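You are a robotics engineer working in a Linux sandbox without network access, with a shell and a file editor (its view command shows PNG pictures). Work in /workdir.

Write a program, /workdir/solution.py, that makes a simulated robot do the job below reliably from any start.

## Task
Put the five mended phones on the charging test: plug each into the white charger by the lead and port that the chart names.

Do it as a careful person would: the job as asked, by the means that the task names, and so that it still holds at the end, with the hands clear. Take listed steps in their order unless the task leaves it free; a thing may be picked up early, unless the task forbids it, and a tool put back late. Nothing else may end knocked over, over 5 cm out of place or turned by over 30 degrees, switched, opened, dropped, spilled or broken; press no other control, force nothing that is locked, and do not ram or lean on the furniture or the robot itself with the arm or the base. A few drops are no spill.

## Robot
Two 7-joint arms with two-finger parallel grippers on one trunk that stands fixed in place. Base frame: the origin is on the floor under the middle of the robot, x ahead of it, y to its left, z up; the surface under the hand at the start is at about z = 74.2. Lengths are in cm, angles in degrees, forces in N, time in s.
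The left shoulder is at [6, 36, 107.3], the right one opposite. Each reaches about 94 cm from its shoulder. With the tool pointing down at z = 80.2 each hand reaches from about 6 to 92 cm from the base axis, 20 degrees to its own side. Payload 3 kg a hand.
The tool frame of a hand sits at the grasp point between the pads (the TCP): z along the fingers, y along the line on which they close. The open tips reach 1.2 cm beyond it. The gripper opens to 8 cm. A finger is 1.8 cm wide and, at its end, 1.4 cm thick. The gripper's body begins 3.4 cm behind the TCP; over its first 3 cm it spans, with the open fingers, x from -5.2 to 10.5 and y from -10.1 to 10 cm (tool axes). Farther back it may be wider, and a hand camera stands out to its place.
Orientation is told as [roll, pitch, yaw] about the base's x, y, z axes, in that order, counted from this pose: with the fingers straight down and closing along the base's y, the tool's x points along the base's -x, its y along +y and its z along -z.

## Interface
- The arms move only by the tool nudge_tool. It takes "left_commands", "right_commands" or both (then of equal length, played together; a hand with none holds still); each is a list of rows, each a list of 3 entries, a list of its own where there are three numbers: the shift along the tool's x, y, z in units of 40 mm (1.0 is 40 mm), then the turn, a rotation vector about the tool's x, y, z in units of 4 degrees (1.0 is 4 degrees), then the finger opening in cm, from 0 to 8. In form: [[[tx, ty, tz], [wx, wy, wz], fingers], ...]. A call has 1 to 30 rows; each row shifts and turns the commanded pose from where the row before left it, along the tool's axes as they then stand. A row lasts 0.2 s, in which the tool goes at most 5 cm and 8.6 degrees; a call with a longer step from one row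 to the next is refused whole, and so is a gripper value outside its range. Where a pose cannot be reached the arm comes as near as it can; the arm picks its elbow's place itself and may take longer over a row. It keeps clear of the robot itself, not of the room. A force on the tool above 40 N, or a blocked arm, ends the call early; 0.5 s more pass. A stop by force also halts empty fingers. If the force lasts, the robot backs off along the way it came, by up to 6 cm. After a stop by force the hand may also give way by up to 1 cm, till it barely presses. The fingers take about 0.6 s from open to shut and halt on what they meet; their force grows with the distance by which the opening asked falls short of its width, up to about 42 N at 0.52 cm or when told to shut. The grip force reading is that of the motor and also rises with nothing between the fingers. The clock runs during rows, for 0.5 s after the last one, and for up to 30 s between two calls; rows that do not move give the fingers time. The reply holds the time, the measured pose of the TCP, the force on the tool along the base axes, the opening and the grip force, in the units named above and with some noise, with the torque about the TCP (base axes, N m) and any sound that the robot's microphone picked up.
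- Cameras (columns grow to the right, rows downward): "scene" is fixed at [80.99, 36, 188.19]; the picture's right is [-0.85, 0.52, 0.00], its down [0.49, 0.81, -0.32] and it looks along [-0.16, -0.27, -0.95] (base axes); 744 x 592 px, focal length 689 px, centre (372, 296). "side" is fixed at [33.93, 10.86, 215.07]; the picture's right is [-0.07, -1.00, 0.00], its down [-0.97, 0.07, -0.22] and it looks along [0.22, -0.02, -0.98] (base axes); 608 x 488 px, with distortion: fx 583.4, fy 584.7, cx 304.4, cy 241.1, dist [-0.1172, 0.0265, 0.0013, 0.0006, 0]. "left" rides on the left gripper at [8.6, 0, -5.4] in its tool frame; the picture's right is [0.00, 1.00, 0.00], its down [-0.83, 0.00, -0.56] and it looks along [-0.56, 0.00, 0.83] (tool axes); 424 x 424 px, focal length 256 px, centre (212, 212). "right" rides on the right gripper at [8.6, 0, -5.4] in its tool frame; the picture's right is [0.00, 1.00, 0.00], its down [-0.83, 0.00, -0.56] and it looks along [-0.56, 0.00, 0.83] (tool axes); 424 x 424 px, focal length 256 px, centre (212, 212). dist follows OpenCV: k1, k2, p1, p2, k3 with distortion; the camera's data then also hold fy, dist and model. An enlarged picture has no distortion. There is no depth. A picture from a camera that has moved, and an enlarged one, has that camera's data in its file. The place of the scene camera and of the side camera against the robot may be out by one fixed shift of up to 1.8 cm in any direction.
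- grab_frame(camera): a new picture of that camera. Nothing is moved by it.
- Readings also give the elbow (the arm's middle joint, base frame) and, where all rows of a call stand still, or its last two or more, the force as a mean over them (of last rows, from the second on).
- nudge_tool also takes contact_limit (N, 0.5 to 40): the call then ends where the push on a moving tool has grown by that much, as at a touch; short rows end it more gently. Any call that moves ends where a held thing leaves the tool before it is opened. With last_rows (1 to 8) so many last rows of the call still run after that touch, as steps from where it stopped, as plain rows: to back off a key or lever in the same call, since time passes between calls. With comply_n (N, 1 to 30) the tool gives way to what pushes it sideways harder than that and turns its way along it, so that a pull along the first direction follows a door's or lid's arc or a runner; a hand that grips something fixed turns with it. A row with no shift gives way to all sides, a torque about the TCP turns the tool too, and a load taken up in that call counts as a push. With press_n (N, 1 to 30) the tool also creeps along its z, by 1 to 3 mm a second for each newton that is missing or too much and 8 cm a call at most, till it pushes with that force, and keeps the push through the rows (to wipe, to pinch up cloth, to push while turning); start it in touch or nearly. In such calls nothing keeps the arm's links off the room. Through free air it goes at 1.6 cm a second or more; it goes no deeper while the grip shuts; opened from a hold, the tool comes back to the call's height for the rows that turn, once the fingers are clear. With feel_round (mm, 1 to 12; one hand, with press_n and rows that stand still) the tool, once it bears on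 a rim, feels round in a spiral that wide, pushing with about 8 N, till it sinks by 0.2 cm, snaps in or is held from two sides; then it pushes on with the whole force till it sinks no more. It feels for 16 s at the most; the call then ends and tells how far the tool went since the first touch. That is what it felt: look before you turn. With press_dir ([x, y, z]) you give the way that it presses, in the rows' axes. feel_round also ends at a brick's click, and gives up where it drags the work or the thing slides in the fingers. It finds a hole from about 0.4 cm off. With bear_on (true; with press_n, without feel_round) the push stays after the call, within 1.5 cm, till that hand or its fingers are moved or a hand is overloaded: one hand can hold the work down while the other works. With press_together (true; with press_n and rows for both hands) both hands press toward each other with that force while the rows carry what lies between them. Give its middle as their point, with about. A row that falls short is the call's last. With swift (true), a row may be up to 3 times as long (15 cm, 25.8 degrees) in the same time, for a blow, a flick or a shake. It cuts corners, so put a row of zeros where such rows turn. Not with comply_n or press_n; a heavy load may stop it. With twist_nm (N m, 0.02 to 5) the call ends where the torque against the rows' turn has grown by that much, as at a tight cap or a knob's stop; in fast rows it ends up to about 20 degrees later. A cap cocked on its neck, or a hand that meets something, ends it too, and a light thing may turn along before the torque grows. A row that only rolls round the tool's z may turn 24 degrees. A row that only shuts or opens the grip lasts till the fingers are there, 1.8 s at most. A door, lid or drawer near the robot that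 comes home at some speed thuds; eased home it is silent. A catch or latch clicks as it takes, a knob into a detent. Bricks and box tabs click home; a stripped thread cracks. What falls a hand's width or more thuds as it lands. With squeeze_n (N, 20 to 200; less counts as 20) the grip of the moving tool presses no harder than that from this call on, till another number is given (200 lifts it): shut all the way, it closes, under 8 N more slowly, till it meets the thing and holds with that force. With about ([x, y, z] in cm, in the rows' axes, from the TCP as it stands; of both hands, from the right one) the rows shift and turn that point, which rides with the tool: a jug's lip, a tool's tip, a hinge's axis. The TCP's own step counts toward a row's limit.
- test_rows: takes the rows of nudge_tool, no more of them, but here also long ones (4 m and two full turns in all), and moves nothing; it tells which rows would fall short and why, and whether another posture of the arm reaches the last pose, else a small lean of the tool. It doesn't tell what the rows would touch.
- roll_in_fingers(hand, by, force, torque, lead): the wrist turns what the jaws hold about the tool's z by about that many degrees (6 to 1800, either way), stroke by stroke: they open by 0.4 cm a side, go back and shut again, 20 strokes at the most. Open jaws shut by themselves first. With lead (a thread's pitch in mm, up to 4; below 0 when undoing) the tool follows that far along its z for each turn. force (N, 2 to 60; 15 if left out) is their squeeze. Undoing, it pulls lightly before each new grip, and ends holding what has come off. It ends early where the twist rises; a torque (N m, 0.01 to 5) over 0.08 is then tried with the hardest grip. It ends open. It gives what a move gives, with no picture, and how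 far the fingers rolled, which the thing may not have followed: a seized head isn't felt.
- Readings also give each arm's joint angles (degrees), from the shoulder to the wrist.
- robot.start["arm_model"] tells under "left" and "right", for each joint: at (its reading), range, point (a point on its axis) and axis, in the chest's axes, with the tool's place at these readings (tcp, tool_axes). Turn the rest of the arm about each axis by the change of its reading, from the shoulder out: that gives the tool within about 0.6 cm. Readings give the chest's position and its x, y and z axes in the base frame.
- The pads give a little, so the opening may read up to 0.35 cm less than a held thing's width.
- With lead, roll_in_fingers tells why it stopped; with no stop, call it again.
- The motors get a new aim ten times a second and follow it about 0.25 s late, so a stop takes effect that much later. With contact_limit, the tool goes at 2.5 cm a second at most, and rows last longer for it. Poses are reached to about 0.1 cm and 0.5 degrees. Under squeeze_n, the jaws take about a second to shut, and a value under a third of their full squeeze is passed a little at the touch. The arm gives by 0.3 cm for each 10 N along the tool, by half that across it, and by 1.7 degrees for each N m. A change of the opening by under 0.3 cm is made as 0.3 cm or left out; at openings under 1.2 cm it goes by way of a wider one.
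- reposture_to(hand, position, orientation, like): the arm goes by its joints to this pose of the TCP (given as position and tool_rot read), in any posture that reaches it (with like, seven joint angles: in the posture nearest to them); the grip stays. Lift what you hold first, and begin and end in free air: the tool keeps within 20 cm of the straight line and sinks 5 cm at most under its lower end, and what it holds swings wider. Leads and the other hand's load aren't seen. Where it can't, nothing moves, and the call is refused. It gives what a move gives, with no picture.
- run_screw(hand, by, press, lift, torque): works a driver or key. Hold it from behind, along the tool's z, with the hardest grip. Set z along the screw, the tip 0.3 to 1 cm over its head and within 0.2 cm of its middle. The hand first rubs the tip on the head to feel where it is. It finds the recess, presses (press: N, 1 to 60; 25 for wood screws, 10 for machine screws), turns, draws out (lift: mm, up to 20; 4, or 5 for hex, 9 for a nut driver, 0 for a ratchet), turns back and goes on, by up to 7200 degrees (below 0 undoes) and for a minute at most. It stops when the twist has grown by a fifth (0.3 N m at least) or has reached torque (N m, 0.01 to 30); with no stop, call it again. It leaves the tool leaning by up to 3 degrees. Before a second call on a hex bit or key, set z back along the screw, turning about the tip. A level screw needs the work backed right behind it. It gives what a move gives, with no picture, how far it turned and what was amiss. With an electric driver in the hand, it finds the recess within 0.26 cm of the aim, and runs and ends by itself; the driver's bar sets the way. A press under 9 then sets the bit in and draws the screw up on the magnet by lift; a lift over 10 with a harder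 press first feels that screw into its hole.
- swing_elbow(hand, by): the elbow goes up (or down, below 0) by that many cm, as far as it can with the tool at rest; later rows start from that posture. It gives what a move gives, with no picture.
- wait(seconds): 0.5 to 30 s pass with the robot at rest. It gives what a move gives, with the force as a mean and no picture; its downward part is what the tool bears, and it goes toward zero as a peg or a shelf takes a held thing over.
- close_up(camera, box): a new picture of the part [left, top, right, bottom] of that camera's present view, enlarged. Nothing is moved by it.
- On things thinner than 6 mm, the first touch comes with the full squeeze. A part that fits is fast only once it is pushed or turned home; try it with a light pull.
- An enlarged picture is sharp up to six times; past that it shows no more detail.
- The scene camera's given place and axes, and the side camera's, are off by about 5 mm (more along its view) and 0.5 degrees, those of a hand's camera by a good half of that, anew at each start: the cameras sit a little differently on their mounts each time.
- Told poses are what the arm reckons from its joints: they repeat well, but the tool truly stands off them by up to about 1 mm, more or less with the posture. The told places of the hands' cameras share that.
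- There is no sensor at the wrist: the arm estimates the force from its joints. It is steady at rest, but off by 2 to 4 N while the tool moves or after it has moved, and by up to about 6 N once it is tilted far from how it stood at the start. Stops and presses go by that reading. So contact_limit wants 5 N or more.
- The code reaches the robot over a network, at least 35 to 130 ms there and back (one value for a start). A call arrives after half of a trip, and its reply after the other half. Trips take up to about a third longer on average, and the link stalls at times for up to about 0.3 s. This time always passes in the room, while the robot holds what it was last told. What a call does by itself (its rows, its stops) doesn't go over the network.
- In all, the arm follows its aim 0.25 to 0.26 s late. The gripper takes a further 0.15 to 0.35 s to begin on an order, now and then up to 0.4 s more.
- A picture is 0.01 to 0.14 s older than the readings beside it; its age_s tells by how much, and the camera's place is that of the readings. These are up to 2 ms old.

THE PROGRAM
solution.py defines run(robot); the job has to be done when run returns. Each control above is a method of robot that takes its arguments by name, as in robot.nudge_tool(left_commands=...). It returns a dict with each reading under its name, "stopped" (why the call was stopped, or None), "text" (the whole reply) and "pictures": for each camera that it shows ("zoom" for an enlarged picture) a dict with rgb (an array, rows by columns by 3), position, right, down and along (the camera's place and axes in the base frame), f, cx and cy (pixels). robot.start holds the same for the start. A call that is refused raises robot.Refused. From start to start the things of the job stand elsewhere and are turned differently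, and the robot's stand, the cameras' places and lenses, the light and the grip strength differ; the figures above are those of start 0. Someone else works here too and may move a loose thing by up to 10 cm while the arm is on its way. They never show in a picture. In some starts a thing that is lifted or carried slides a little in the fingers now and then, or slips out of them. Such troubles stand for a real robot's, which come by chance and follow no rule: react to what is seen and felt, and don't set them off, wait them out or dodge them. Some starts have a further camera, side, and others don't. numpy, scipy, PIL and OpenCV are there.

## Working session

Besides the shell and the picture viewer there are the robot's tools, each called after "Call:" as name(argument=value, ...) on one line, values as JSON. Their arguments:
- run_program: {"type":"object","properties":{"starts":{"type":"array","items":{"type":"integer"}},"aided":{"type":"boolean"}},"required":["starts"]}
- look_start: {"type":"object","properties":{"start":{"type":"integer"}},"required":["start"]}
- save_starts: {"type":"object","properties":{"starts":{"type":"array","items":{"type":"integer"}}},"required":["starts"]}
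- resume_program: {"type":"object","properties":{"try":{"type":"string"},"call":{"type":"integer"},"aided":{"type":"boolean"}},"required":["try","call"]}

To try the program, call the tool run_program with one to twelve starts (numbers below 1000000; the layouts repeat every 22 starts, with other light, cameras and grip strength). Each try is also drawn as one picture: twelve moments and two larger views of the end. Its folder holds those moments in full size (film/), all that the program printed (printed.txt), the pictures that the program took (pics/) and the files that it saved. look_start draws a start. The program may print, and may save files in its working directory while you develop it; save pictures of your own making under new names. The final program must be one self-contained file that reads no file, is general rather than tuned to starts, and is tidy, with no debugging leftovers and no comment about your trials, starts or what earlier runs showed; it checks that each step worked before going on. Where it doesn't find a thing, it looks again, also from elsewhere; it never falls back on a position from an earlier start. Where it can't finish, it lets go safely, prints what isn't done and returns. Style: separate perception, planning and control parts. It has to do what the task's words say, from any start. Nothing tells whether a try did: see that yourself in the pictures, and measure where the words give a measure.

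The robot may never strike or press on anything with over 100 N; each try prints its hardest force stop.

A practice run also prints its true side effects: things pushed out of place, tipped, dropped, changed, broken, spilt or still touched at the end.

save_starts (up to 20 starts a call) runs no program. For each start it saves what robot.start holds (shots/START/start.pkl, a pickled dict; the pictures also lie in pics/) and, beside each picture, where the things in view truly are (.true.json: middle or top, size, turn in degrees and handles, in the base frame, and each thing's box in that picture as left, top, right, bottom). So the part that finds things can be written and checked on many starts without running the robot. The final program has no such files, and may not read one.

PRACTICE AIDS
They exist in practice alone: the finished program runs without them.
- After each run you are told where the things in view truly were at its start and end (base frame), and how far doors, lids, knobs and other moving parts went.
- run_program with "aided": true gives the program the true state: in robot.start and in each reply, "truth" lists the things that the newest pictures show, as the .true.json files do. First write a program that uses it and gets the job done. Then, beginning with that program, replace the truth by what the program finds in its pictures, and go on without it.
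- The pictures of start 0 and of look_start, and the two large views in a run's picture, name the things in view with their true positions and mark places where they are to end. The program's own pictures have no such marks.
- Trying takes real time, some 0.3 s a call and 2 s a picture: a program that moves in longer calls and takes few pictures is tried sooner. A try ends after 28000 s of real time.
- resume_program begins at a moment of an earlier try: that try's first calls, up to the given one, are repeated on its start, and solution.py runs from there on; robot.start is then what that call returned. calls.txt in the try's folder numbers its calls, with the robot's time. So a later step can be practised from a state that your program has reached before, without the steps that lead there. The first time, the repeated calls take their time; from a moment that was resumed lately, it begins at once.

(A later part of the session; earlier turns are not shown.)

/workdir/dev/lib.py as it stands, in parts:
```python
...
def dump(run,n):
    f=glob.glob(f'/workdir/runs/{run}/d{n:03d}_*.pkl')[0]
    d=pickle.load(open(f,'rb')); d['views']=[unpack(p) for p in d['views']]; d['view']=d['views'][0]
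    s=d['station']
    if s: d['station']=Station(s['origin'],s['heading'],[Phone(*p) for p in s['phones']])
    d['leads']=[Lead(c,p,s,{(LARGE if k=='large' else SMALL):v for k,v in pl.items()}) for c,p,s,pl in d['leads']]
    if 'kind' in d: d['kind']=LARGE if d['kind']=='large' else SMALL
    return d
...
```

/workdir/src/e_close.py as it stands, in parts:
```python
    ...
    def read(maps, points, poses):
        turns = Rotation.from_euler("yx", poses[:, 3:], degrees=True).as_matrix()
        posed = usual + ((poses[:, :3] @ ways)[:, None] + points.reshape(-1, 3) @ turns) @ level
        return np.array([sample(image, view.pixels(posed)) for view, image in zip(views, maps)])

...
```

```bash
cd /workdir && sed -n '/^\[\(4[4-9][0-9]\|5[89][0-9]\|6[0-7][0-9]\|7[2-9][0-9]\) /p' runs/061_start245/log.txt | grep -v "SCENE" | sed -E 's/^\[([0-9]+) [0-9]+s\]/\1/' | cut -c1-170; grep ORDERS runs/061_start245/log.txt
```

```text
441 STEP white small left cost 0.0 cord 0.0 at [24.85, -21.99] pitch/turn/head -15.0 0.0 -86 goal None way []
443   aim d048 err [-0.18, -0.06] 0 z 74.3 tilt 90
447   grip 1.07 43.6
455   port d049 [66.26, -8.51, 80.04] moved [0.4, -0.18, -0.01] score 0.98
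456   held d050 [-0.06, -0.02] up -1.0 roll -4.0 score 0.91 true [-0.0, 0.0] up 0
458   port d051 [66.26, -8.49, 80.04] sight [0.0, 0.02, 0.0] score 0.99
470   seat False off [-1.0, 0.14, -0.01] pushes 1.75 1.88 1.85 1.84
472 STEP STICKS False
479   port d052 [66.26, -8.45, 80.03] moved [0.4, -0.12, -0.02] score 0.99
480   held d053 [0.0, 0.0] up 2.5 roll 0.0 score 0.84 true [-0.07, 0.0] up 3
482   port d054 [66.26, -8.47, 80.04] sight [-0.0, -0.02, 0.01] score 1.0
484   seat True off [-0.08, -0.04, -0.02] pushes 1.28s
485   home 1.49s [64.62, -8.48, 81.19]
583 STEP blue small left cost 23.62 cord 0.0 at [32.78, -5.57] pitch/turn/head -15.0 0.0 -124 goal None way []
585   aim d065 err [-0.24, -0.0] 1 z 74.3 tilt 90
589   grip 1.07 43.8
597   port d066 [66.26, -16.09, 79.99] moved [0.4, -0.39, -0.06] score 0.92
599   port d067 [66.16, -16.08, 80.05] moved [0.3, -0.38, -0.0] score 0.98
600   held d068 [0.02, 0.06] up -0.5 roll -4.0 score 0.98 true [0.11, -0.02] up 0
602   port d069 [66.16, -16.1, 80.05] sight [-0.0, -0.02, 0.0] score 0.99
615   seat False off [-1.15, 0.18, -0.02] pushes 1.71 1.67 1.49 1.91 1.95
617 STEP STICKS False
624   port d070 [66.26, -16.07, 80.0] moved [0.4, -0.37, -0.05] score 0.89
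626   port d071 [66.31, -16.11, 79.99] moved [0.45, -0.41, -0.06] score 0.98
627   held d072 [0.02, 0.06] up 0.0 roll -4.0 score 0.97 true [0.08, 0.02] up 0
629   port d073 [66.31, -16.13, 79.98] sight [-0.0, -0.02, -0.01] score 0.99
641   seat False off [-1.14, -0.08, -0.08] pushes 1.83 1.82 1.82 1.72
648   home 0.02~ 0.04~ 1.51 [63.83, -16.2, 81.31]
648 STEP STICKS True
653   gap d074 blue small None true [65.33, -15.55, 74.7] port [66.31, -16.13, 79.98]
655   gap d075 blue small None true [65.33, -15.55, 74.7] port [66.31, -16.13, 79.98]
657   gap d076 blue small None true [65.33, -15.55, 74.7] port [66.31, -16.13, 79.98]
659   gap d077 blue small None true [65.33, -15.55, 74.7] port [66.31, -16.13, 79.98]
661   gap d078 blue small None true [65.33, -15.55, 74.7] port [66.31, -16.13, 79.98]
674 STEP yellow small left cost 12.89 cord 2.0 at [30.77, 0.81] pitch/turn/head 0.0 0.0 -136 goal ([26.8, 3.0], -118) way []
676   aim d080
728 STEP blue small left cost 6.0 cord 0.0 at [29.04, -11.64] pitch/turn/head -15.0 0.0 -111 goal None way []
730   aim d084 err [-0.23, -0.14] 0 z 74.4 tilt 88
734   grip 1.07 43.8
742   port d085 [66.26, -16.06, 79.99] moved [0.4, -0.36, -0.06] score 0.9
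744   port d086 [66.26, -16.1, 80.0] moved [0.4, -0.4, -0.05] score 0.98
745   held d087 [0.07, 0.03] up -0.5 roll -4.0 score 0.98 true [0.21, -0.03] up 0
747   port d088 [66.26, -16.13, 80.02] sight [-0.0, -0.03, 0.02] score 0.99
759   seat False off [-1.04, 0.09, -0.08] pushes 1.75 1.73 1.79 1.74
761 STEP STICKS False
768   port d089 [66.16, -16.02, 80.03] moved [0.3, -0.32, -0.02] score 0.97
770   port d090 [66.21, -16.04, 80.02] moved [0.35, -0.34, -0.03] score 0.98
771   held d091 [0.03, 0.07] up 2.0 roll -4.0 score 0.97 true [0.13, 0.06] up 2
773   port d092 [66.21, -16.05, 80.02] sight [-0.0, -0.01, 0.0] score 0.99
786   seat True off [-0.34, -0.13, -0.08] pushes 1.72 1.70 1.69 1.49 1.69 1.35s
788   home 1.24s 1.51s [64.5, -16.14, 81.03]
[31 24s] ORDERS [65.88, -0.75] -0.15 [-0.02, 0.0, 0.04, -0.0, -0.02] [('green', 0, [5.4, 3.5]), ('red', 1, [5.4, -3.8]), ('yellow', 2, [5.4, 7.1]), ('white', 3, [5.5, -7.4]), ('blue', 4, [5.4, -0.1])] cam [[0.12, 0.15, -0.2], [0.04, -0.05, 0.08]]
```

```bash
cd /workdir && sed -n 1,124p src/e_close.py; OMP_NUM_THREADS=1 python dev/see.py 061_start245 4 430 68 69 72 73 53
```

```text
def port_outline(size, gap):
    """Pairs of points just inside and outside of a port's opening, as (left, up)."""
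    wide, high = np.array(size) / 2
    pairs = []
    for side in (-1, 1):
        pairs += [((c, side * (high - gap)), (c, side * (high + gap)))
                  for c in np.linspace(-0.85, 0.85, 8) * wide]
        pairs += [((side * (wide - gap), h), (side * (wide + gap), h))
                  for h in np.linspace(-0.6, 0.6, 5) * high]
    return np.array(pairs).transpose(1, 0, 2)


def fit_port(views, kind, near, heading):
    """The middle of a port, and the fit in the poorest view; its distance needs two views."""
    depth = len(views) > 1
    walls = [log_grey(view.smooth) + 1.5 * np.abs(view.colour) for view in views]
    axes = Rotation.from_euler("z", heading, degrees=True).as_matrix().T
    sight = (near - views[0].position) @ axes.T
    ways = np.array([sight / sight[0] @ axes, axes[1], axes[2]])

    def match(size, gap):
        inside, outside = port_outline(size, gap) @ axes[1:]

        def score(shifts):
            middles = (near + shifts @ ways)[:, None]
            return np.array([np.tanh(3 * (sample(wall, view.pixels(middles + outside))
                                          - sample(wall, view.pixels(middles + inside)))).mean(axis=1)
                             for view, wall in zip(views, walls)])
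        return score

    fits = []
    for size in kind.ports:
        rough, fine = match(size, 0.09), match(size, 0.035)
        shift, _ = climb(lambda s: rough(s).sum(axis=0), np.zeros(3),
                         [[(2.0 * depth, 0.25), (0.8, 0.08), (0.72, 0.08)]])
        shift, _ = climb(lambda s: fine(s).sum(axis=0), shift,
                         [[(0.4 * depth, 0.05), (0.1, 0.02), (0.1, 0.02)], [(0, 1), (0.02, 0.01), (0.02, 0.01)]])
        fits.append((near + shift @ ways, fine(shift[None]).min()))
    return max(fits, key=lambda fit: fit[1])


def covers_port(view, colour, port, heading):
    """Whether a phone's own colour shows where its port was, as it does when the phone has come nearer."""
    across = placed(grid(np.zeros(1), span(0.3, 0.1)), port, np.float64(heading))
    patch = [lift(across, port[2] + up) for up in span(0.1, 0.05)]
    likeness = np.mean(chroma(sample(view.smooth, view.pixels(patch))) / chroma(colour))
    return likeness.real > max(0.2, 2.2 * abs(likeness.imag))


def held_outline(kind):
    """Points on the edges of a plug that show between the fingers, the way across each, and points of its top."""
    long, wide, high = kind.length / 2, kind.width / 2, kind.height / 2
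    beside_cord = np.outer([-1, 1], np.linspace(0.34, wide - 0.18, 4)).ravel()
    flanks = np.repeat([-wide, wide], 4)
    edges = np.array([np.column_stack(np.broadcast_arrays(*edge)) for edge in (
        (long - 0.05, np.linspace(0.25 - wide, wide - 0.25, 8), high),
        (-long, beside_cord, high - 0.03), (-long, beside_cord, -high),
        (-long, flanks, np.tile(np.linspace(0.18 - high, high - 0.18, 4), 2)))])
    across = np.zeros(edges.shape)
    across[:3, :, 2], across[3, :, 1] = 1, 1
    return edges, across, grid(np.linspace(0.45 - long, long - 0.4, 9), span(0.4, 0.4) * wide, [high])


def fit_held_plug(views, kind, usual, level):
    """The middle of the plug between the fingers, the pitch and roll that would level it, and the fit.

    The views are in the tool's frame, with different things behind the plug, so that only its
    own edges show in all of them; no edge crosses its top. usual is its expected middle, and
    level has its expected axes as rows.
    """
    edges, across, top = held_outline(kind)
    sight = (usual - views[0].position) @ level.T * (1, 0, 1)
    sight /= np.linalg.norm(sight)
    ways = np.array([sight, (-sight[2], 0, sight[0]), (0, 1, 0)])
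    images = [np.log(blur(view.rgb, 1.5) + 0.08) for view in views]
    slopes = [cv2.morphologyEx(image, cv2.MORPH_GRADIENT, disc(5)).sum(axis=-1) for image in images]
    lines = [cv2.dilate(ramp(slope, 0.2, 0.45), disc(9)) for slope in slopes]

    def read(maps, points, poses):
        turns = Rotation.from_euler("yx", poses[:, 3:], degrees=True).as_matrix()
        posed = usual + ((poses[:, :3] @ ways)[:, None] + points.reshape(-1, 3) @ turns) @ level
        return np.array([sample(image, view.pixels(posed)) for view, image in zip(views, maps)])

    def steps(poses, gap):
        change = read(images, edges + gap * across, poses) - read(images, edges - gap * across, poses)
        return np.abs(change).sum(axis=-1).reshape(len(views), len(poses), *edges.shape[:2])

    def sharpness(poses):
        return np.tanh(5 * np.maximum(steps(poses, 0.028).min(axis=0) - 0.05, 0)).mean(axis=2)

    def clutter(poses):
        shown = ramp(poses[:, 3], -14, -5)
        return shown * read(lines, top, poses).mean(axis=2).max(axis=0) + (1 - shown) * 0.15

    def merit(poses):
        unusual = np.sqrt(1 + 4 * np.sum((poses / (0.3, 0.5, 0.3, 9, 25)) ** 2, axis=1))
        outline = np.tanh(1.2 * steps(poses, 0.09).max(axis=0)).mean(axis=2) @ (0.21, 0, 0.27, 0.12)
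        return sharpness(poses) @ (0.3, 0.25, 0.3, 0.15) + outline - clutter(poses) - 0.05 * unusual

    stages = [[(1.0, 0.25), (0.72, 0.04), (0, 1), (32, 2), (0, 1)],
              [(0.2, 0.1), (0.04, 0.02), (0.12, 0.03), (2, 1), (4, 2)],
              [(0.1, 0.05), (0.02, 0.01), (0.02, 0.02), (1, 0.5), (2, 2)]]
    fits = []
    for roll in sorted(span(42, 7), key=abs):
        fits.append(climb(merit, [0, 0, 0, 0, roll], stages))
        if fits[0][1] > 1.2:
            break
    pose = max(fits, key=lambda fit: fit[1])[0][None]
    return usual + pose[0, :2] @ ways[:2] @ level, pose[0, 3:], sharpness(pose)[0, :3].mean() - clutter(pose)[0]


def find_gap(view, station, lead, kind):
    """The plug at a port and how far it stands out, or draws its phone out; None if no plug shows there."""
    port, ahead = lead.plugged[kind], heading_vector(station.heading)
    face, drawn = port[:2], -np.inf
    if kind is SMALL:
        face = find_phone_front(view, station.phones[lead.phone].colour, face, station.heading)
        if face is None:
            return None
        drawn = station.local(face)[0] - 0.8
    plug = fit_plug(Tinted(view, lead.colour), kind, face - (kind.length / 2 + 0.2) * ahead,
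                    port[2] - kind.height / 2, 0.55, station.heading, 0)
    return (plug, max((face - plug.xy) @ ahead - kind.length / 2, drawn)) if plug.score > 0.35 else None
```

View /workdir/v/t.png

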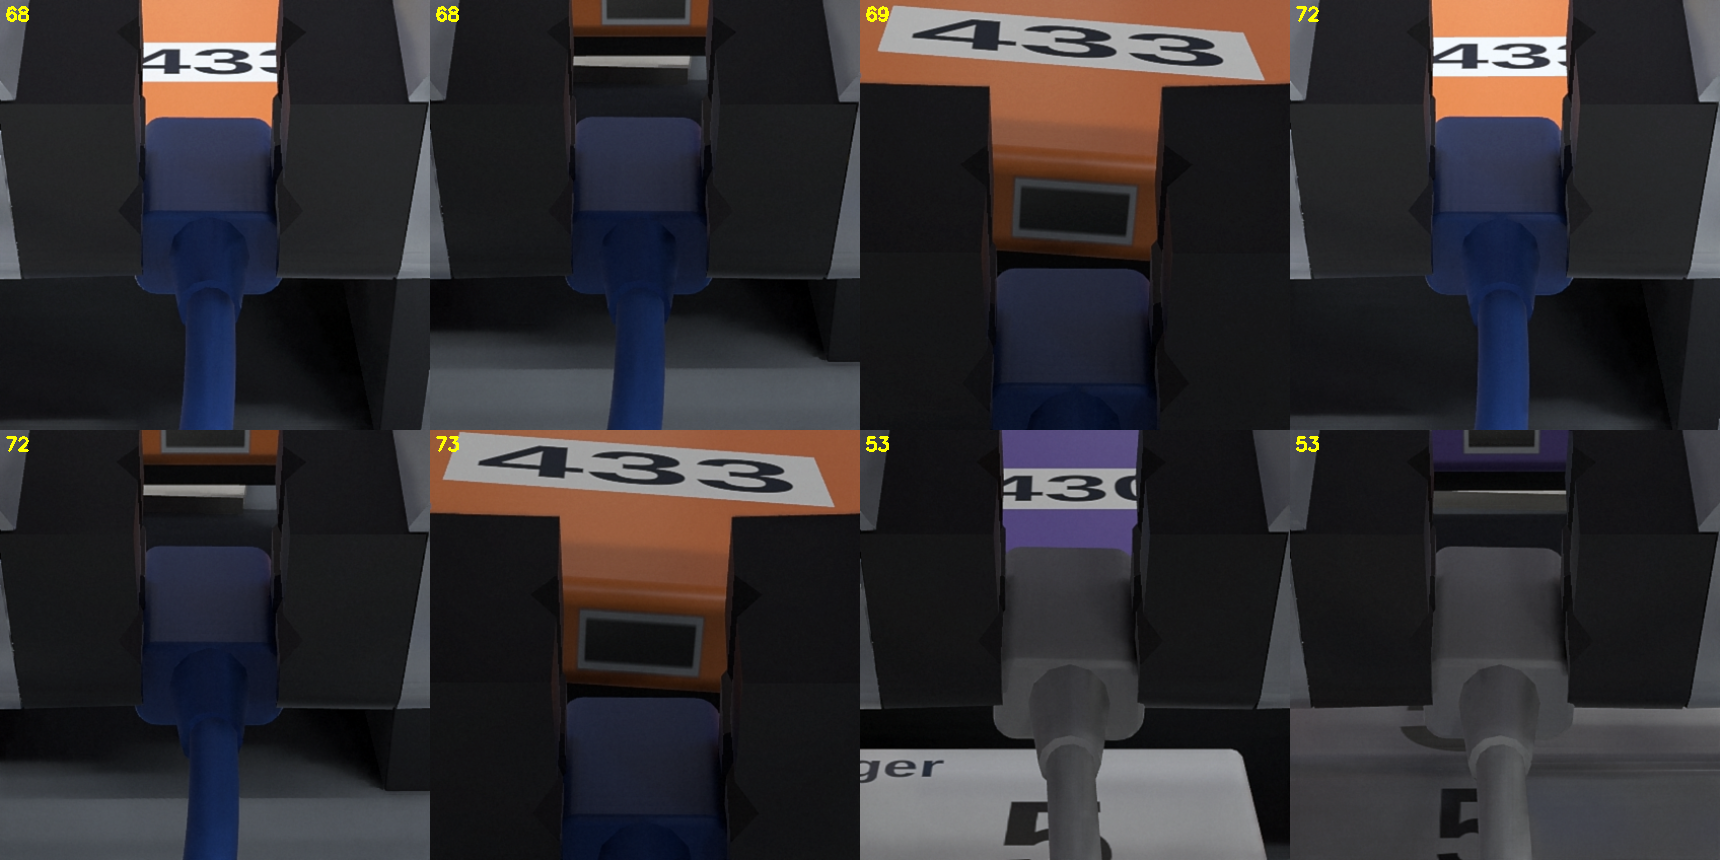

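```bash
cd /workdir && cat > dev/r7.py <<'EOF'
import re,glob,sys,collections
rows=[]
for f in sorted(glob.glob(f'/workdir/runs/{sys.argv[1]}/log.txt')):
    h=None
    for l in open(f):
        m=re.search(r'STEP (\w+) (large|small) (\w+) cost',l)
        if m: st=m.groups()
        m=re.search(r'held d(\d+) \[(.*?)\] up (\S+) roll (\S+) score (\S+)',l)
        if m: h=(int(m[1]),float(m[3]),float(m[4]),float(m[5]))
        m=re.search(r'seat (\w+) off .* pushes (.*)',l)
        if m and h: rows.append((f.split('/')[-2],st,h,m[1]=='True',m[2].split())); h=None
for kind in ('large','small'):
    t=collections.defaultdict(lambda:[0,0,0])
    for run,st,h,ok,p in rows:
        if st[1]==kind:
            k=max(min(h[2],8),-8); t[k][0]+=1; t[k][1]+=ok and len(p)<=2; t[k][2]+=ok
    print(kind,{k:t[k] for k in sorted(t)})
if len(sys.argv)>2:
    for r in rows:
        if not r[3] or abs(r[2][2])>=int(sys.argv[2]): print(r[0],r[1],r[2],r[3],len(r[4]))
EOF
python dev/r7.py '0[56][12890]_*' 4; python - <<'EOF'
exec(open('/workdir/dev/lib.py').read())
d=dump('061_start245',68); print([ (k,v) for k,v in d['truth'].items() if 'blue plug' in k])
EOF
```

```text
large {-8: [9, 3, 4], -6.0: [5, 5, 5], -4.0: [4, 4, 4], -3.0: [1, 1, 1], -2.0: [38, 38, 38], -1.0: [4, 4, 4], 0.0: [207, 205, 207], 1.0: [5, 5, 5], 2.0: [25, 25, 25], 3.0: [1, 1, 1], 4.0: [6, 6, 6], 6.0: [9, 7, 8], 8: [1, 1, 1]}
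small {-6.0: [1, 1, 1], -4.0: [20, 10, 15], -2.0: [62, 60, 62], 0.0: [140, 137, 140], 2.0: [66, 61, 65], 4.0: [7, 4, 7], 6.0: [1, 0, 1], 8: [3, 1, 2]}
052_start111 ('yellow', 'large', 'right') (4, -0.5, 4.0, 0.98) True 1
052_start112 ('blue', 'small', 'left') (47, 0.0, -4.0, 0.98) True 2
052_start114 ('red', 'large', 'left') (19, -2.0, -6.0, 0.97) True 1
052_start114 ('blue', 'small', 'left') (60, -0.5, -4.0, 0.91) True 1
052_start116 ('white', 'large', 'right') (16, 0.5, 6.0, 0.82) True 1
052_start116 ('green', 'large', 'left') (23, -1.5, -13.0, 0.96) True 1
052_start116 ('green', 'small', 'left') (56, 0.5, 31.0, 0.85) True 4
052_start116 ('green', 'large', 'left') (119, 1.0, 6.0, 0.77) True 5
052_start118 ('blue', 'small', 'left') (50, 0.0, -4.0, 0.98) True 2
052_start125 ('green', 'large', 'left') (30, -2.0, -24.0, 0.94) False 6
052_start125 ('green', 'large', 'left') (33, -4.0, -26.0, 0.94) False 8
052_start125 ('green', 'large', 'left') (36, -4.5, -29.0, 0.91) False 7
052_start126 ('white', 'large', 'left') (46, -15.5, -28.0, 0.66) False 7
052_start126 ('white', 'large', 'left') (49, -15.5, -31.0, 0.67) False 7
052_start126 ('white', 'large', 'left') (56, -14.0, -28.0, 0.61) True 1
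052_start126 ('white', 'large', 'left') (60, -14.5, -28.0, 0.62) True 2
052_start126 ('white', 'large', 'left') (64, -14.5, -26.0, 0.66) True 3
058_start133 ('yellow', 'large', 'right') (4, -1.0, 6.0, 0.99) True 1
058_start135 ('green', 'small', 'left') (40, -0.5, -4.0, 0.94) True 2
058_start135 ('blue', 'small', 'left') (65, 0.5, -4.0, 0.99) True 3
058_start135 ('blue', 'small', 'left') (69, 0.0, -4.0, 0.99) True 7
058_start138 ('white', 'large', 'right') (23, 0.0, 6.0, 0.86) True 1
058_start138 ('green', 'small', 'left') (45, 1.0, -6.0, 0.93) True 2
058_start140 ('yellow', 'large', 'left') (6, 8.0, 6.0, 0.97) True 1
058_start148 ('green', 'small', 'left') (38, -1.0, -4.0, 0.94) True 2
058_start148 ('red', 'small', 'left') (43, 0.0, -4.0, 0.95) True 2
058_start149 ('white', 'large', 'left') (20, -2.5, 4.0, 0.8) True 1
058_start149 ('blue', 'large', 'left') (27, -1.5, 6.0, 0.93) True 1
058_start153 ('red', 'large', 'left') (4, -1.5, -6.0, 0.96) True 1
059_start154 ('yellow', 'large', 'left') (9, -2.5, 6.0, 0.75) False 5
059_start157 ('green', 'small', 'left') (52, 1.5, 4.0, 0.98) True 1
059_start158 ('red', 'large', 'left') (19, -2.5, -4.0, 0.92) True 1
059_start163 ('yellow', 'small', 'left') (60, -0.5, 4.0, 0.99) True 4
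059_start165 ('blue', 'small', 'right') (38, -0.5, -4.0, 0.97) True 1
059_start168 ('yellow', 'small', 'left') (60, 0.0, 4.0, 0.93) True 1
059_start171 ('blue', 'large', 'left') (43, -1.5, -4.0, 0.93) True 1
060_start177 ('green', 'large', 'right') (94, 0.5, 4.0, 0.94) True 1
060_start182 ('white', 'large', 'right') (23, -0.5, 6.0, 0.84) True 1
060_start182 ('blue', 'small', 'right') (45, 0.0, -4.0, 0.97) True 2
060_start182 ('green', 'small', 'left') (53, 0.0, 2.0, 0.91) False 6
060_start182 ('red', 'small', 'left') (63, 0.5, -4.0, 0.95) True 3
060_start186 ('blue', 'small', 'right') (41, 2.0, -4.0, 0.97) False 4
060_start186 ('white', 'small', 'left') (59, 1.0, 4.0, 0.95) True 4
060_start186 ('green', 'small', 'right') (83, -2.5, -4.0, 0.95) True 4
060_start187 ('white', 'large', 'right') (11, 0.5, 11.0, 0.81) True 1
060_start188 ('green', 'small', 'right') (45, -1.5, 6.0, 0.73) True 3
060_start192 ('green', 'large', 'left') (30, 0.0, -6.0, 0.92) True 1
060_start192 ('blue', 'small', 'left') (54, -0.5, -4.0, 0.94) True 2
060_start193 ('green', 'large', 'left') (34, 0.0, 6.0, 0.89) True 1
060_start197 ('red', 'large', 'left') (4, -1.5, -6.0, 0.95) True 1
060_start197 ('white', 'small', 'left') (42, 0.0, 4.0, 0.85) True 8
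060_start197 ('blue', 'small', 'right') (48, -0.5, 15.0, 0.95) True 1
061_start220 ('yellow', 'large', 'left') (6, 1.0, 4.0, 0.95) True 1
061_start220 ('blue', 'large', 'right') (23, -1.5, -4.0, 0.91) True 2
061_start224 ('red', 'large', 'left') (19, -2.0, -6.0, 0.89) True 2
061_start224 ('blue', 'small', 'left') (56, -1.0, -4.0, 0.97) True 2
061_start226 ('white', 'large', 'right') (23, -0.5, 4.0, 0.87) True 1
061_start226 ('white', 'small', 'right') (41, 0.0, 4.0, 0.93) True 2
061_start237 ('green', 'small', 'left') (48, 3.5, 4.0, 0.99) True 1
061_start241 ('red', 'large', 'left') (4, -1.5, -4.0, 0.98) True 1
061_start243 ('yellow', 'large', 'right') (4, 0.0, 4.0, 0.98) True 1
061_start243 ('red', 'small', 'left') (70, -16.5, 19.0, 0.82) False 4
061_start245 ('white', 'small', 'left') (50, -1.0, -4.0, 0.91) False 4
061_start245 ('blue', 'small', 'left') (68, -0.5, -4.0, 0.98) False 5
061_start245 ('blue', 'small', 'left') (72, 0.0, -4.0, 0.97) False 4
061_start245 ('blue', 'small', 'left') (87, -0.5, -4.0, 0.98) False 4
061_start245 ('blue', 'small', 'left') (91, 2.0, -4.0, 0.97) True 6
[('large blue plug', {'name': 'large blue plug', 'centre': [59.7, -1.0, 76.4], 'size': [1.6, 0.8, 3.3], 'yaw': -90.0, 'tilt': 90, 'foot_top_z': [76.0, 76.8], '_call': 600}), ('oval blue plug', {'name': 'oval blue plug', 'centre': [60.6, -16.1, 80.0], 'size': [1.2, 0.7, 2.8], 'yaw': -90.0, 'tilt': 90, 'foot_top_z': [79.6, 80.4], '_call': 600})]
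```

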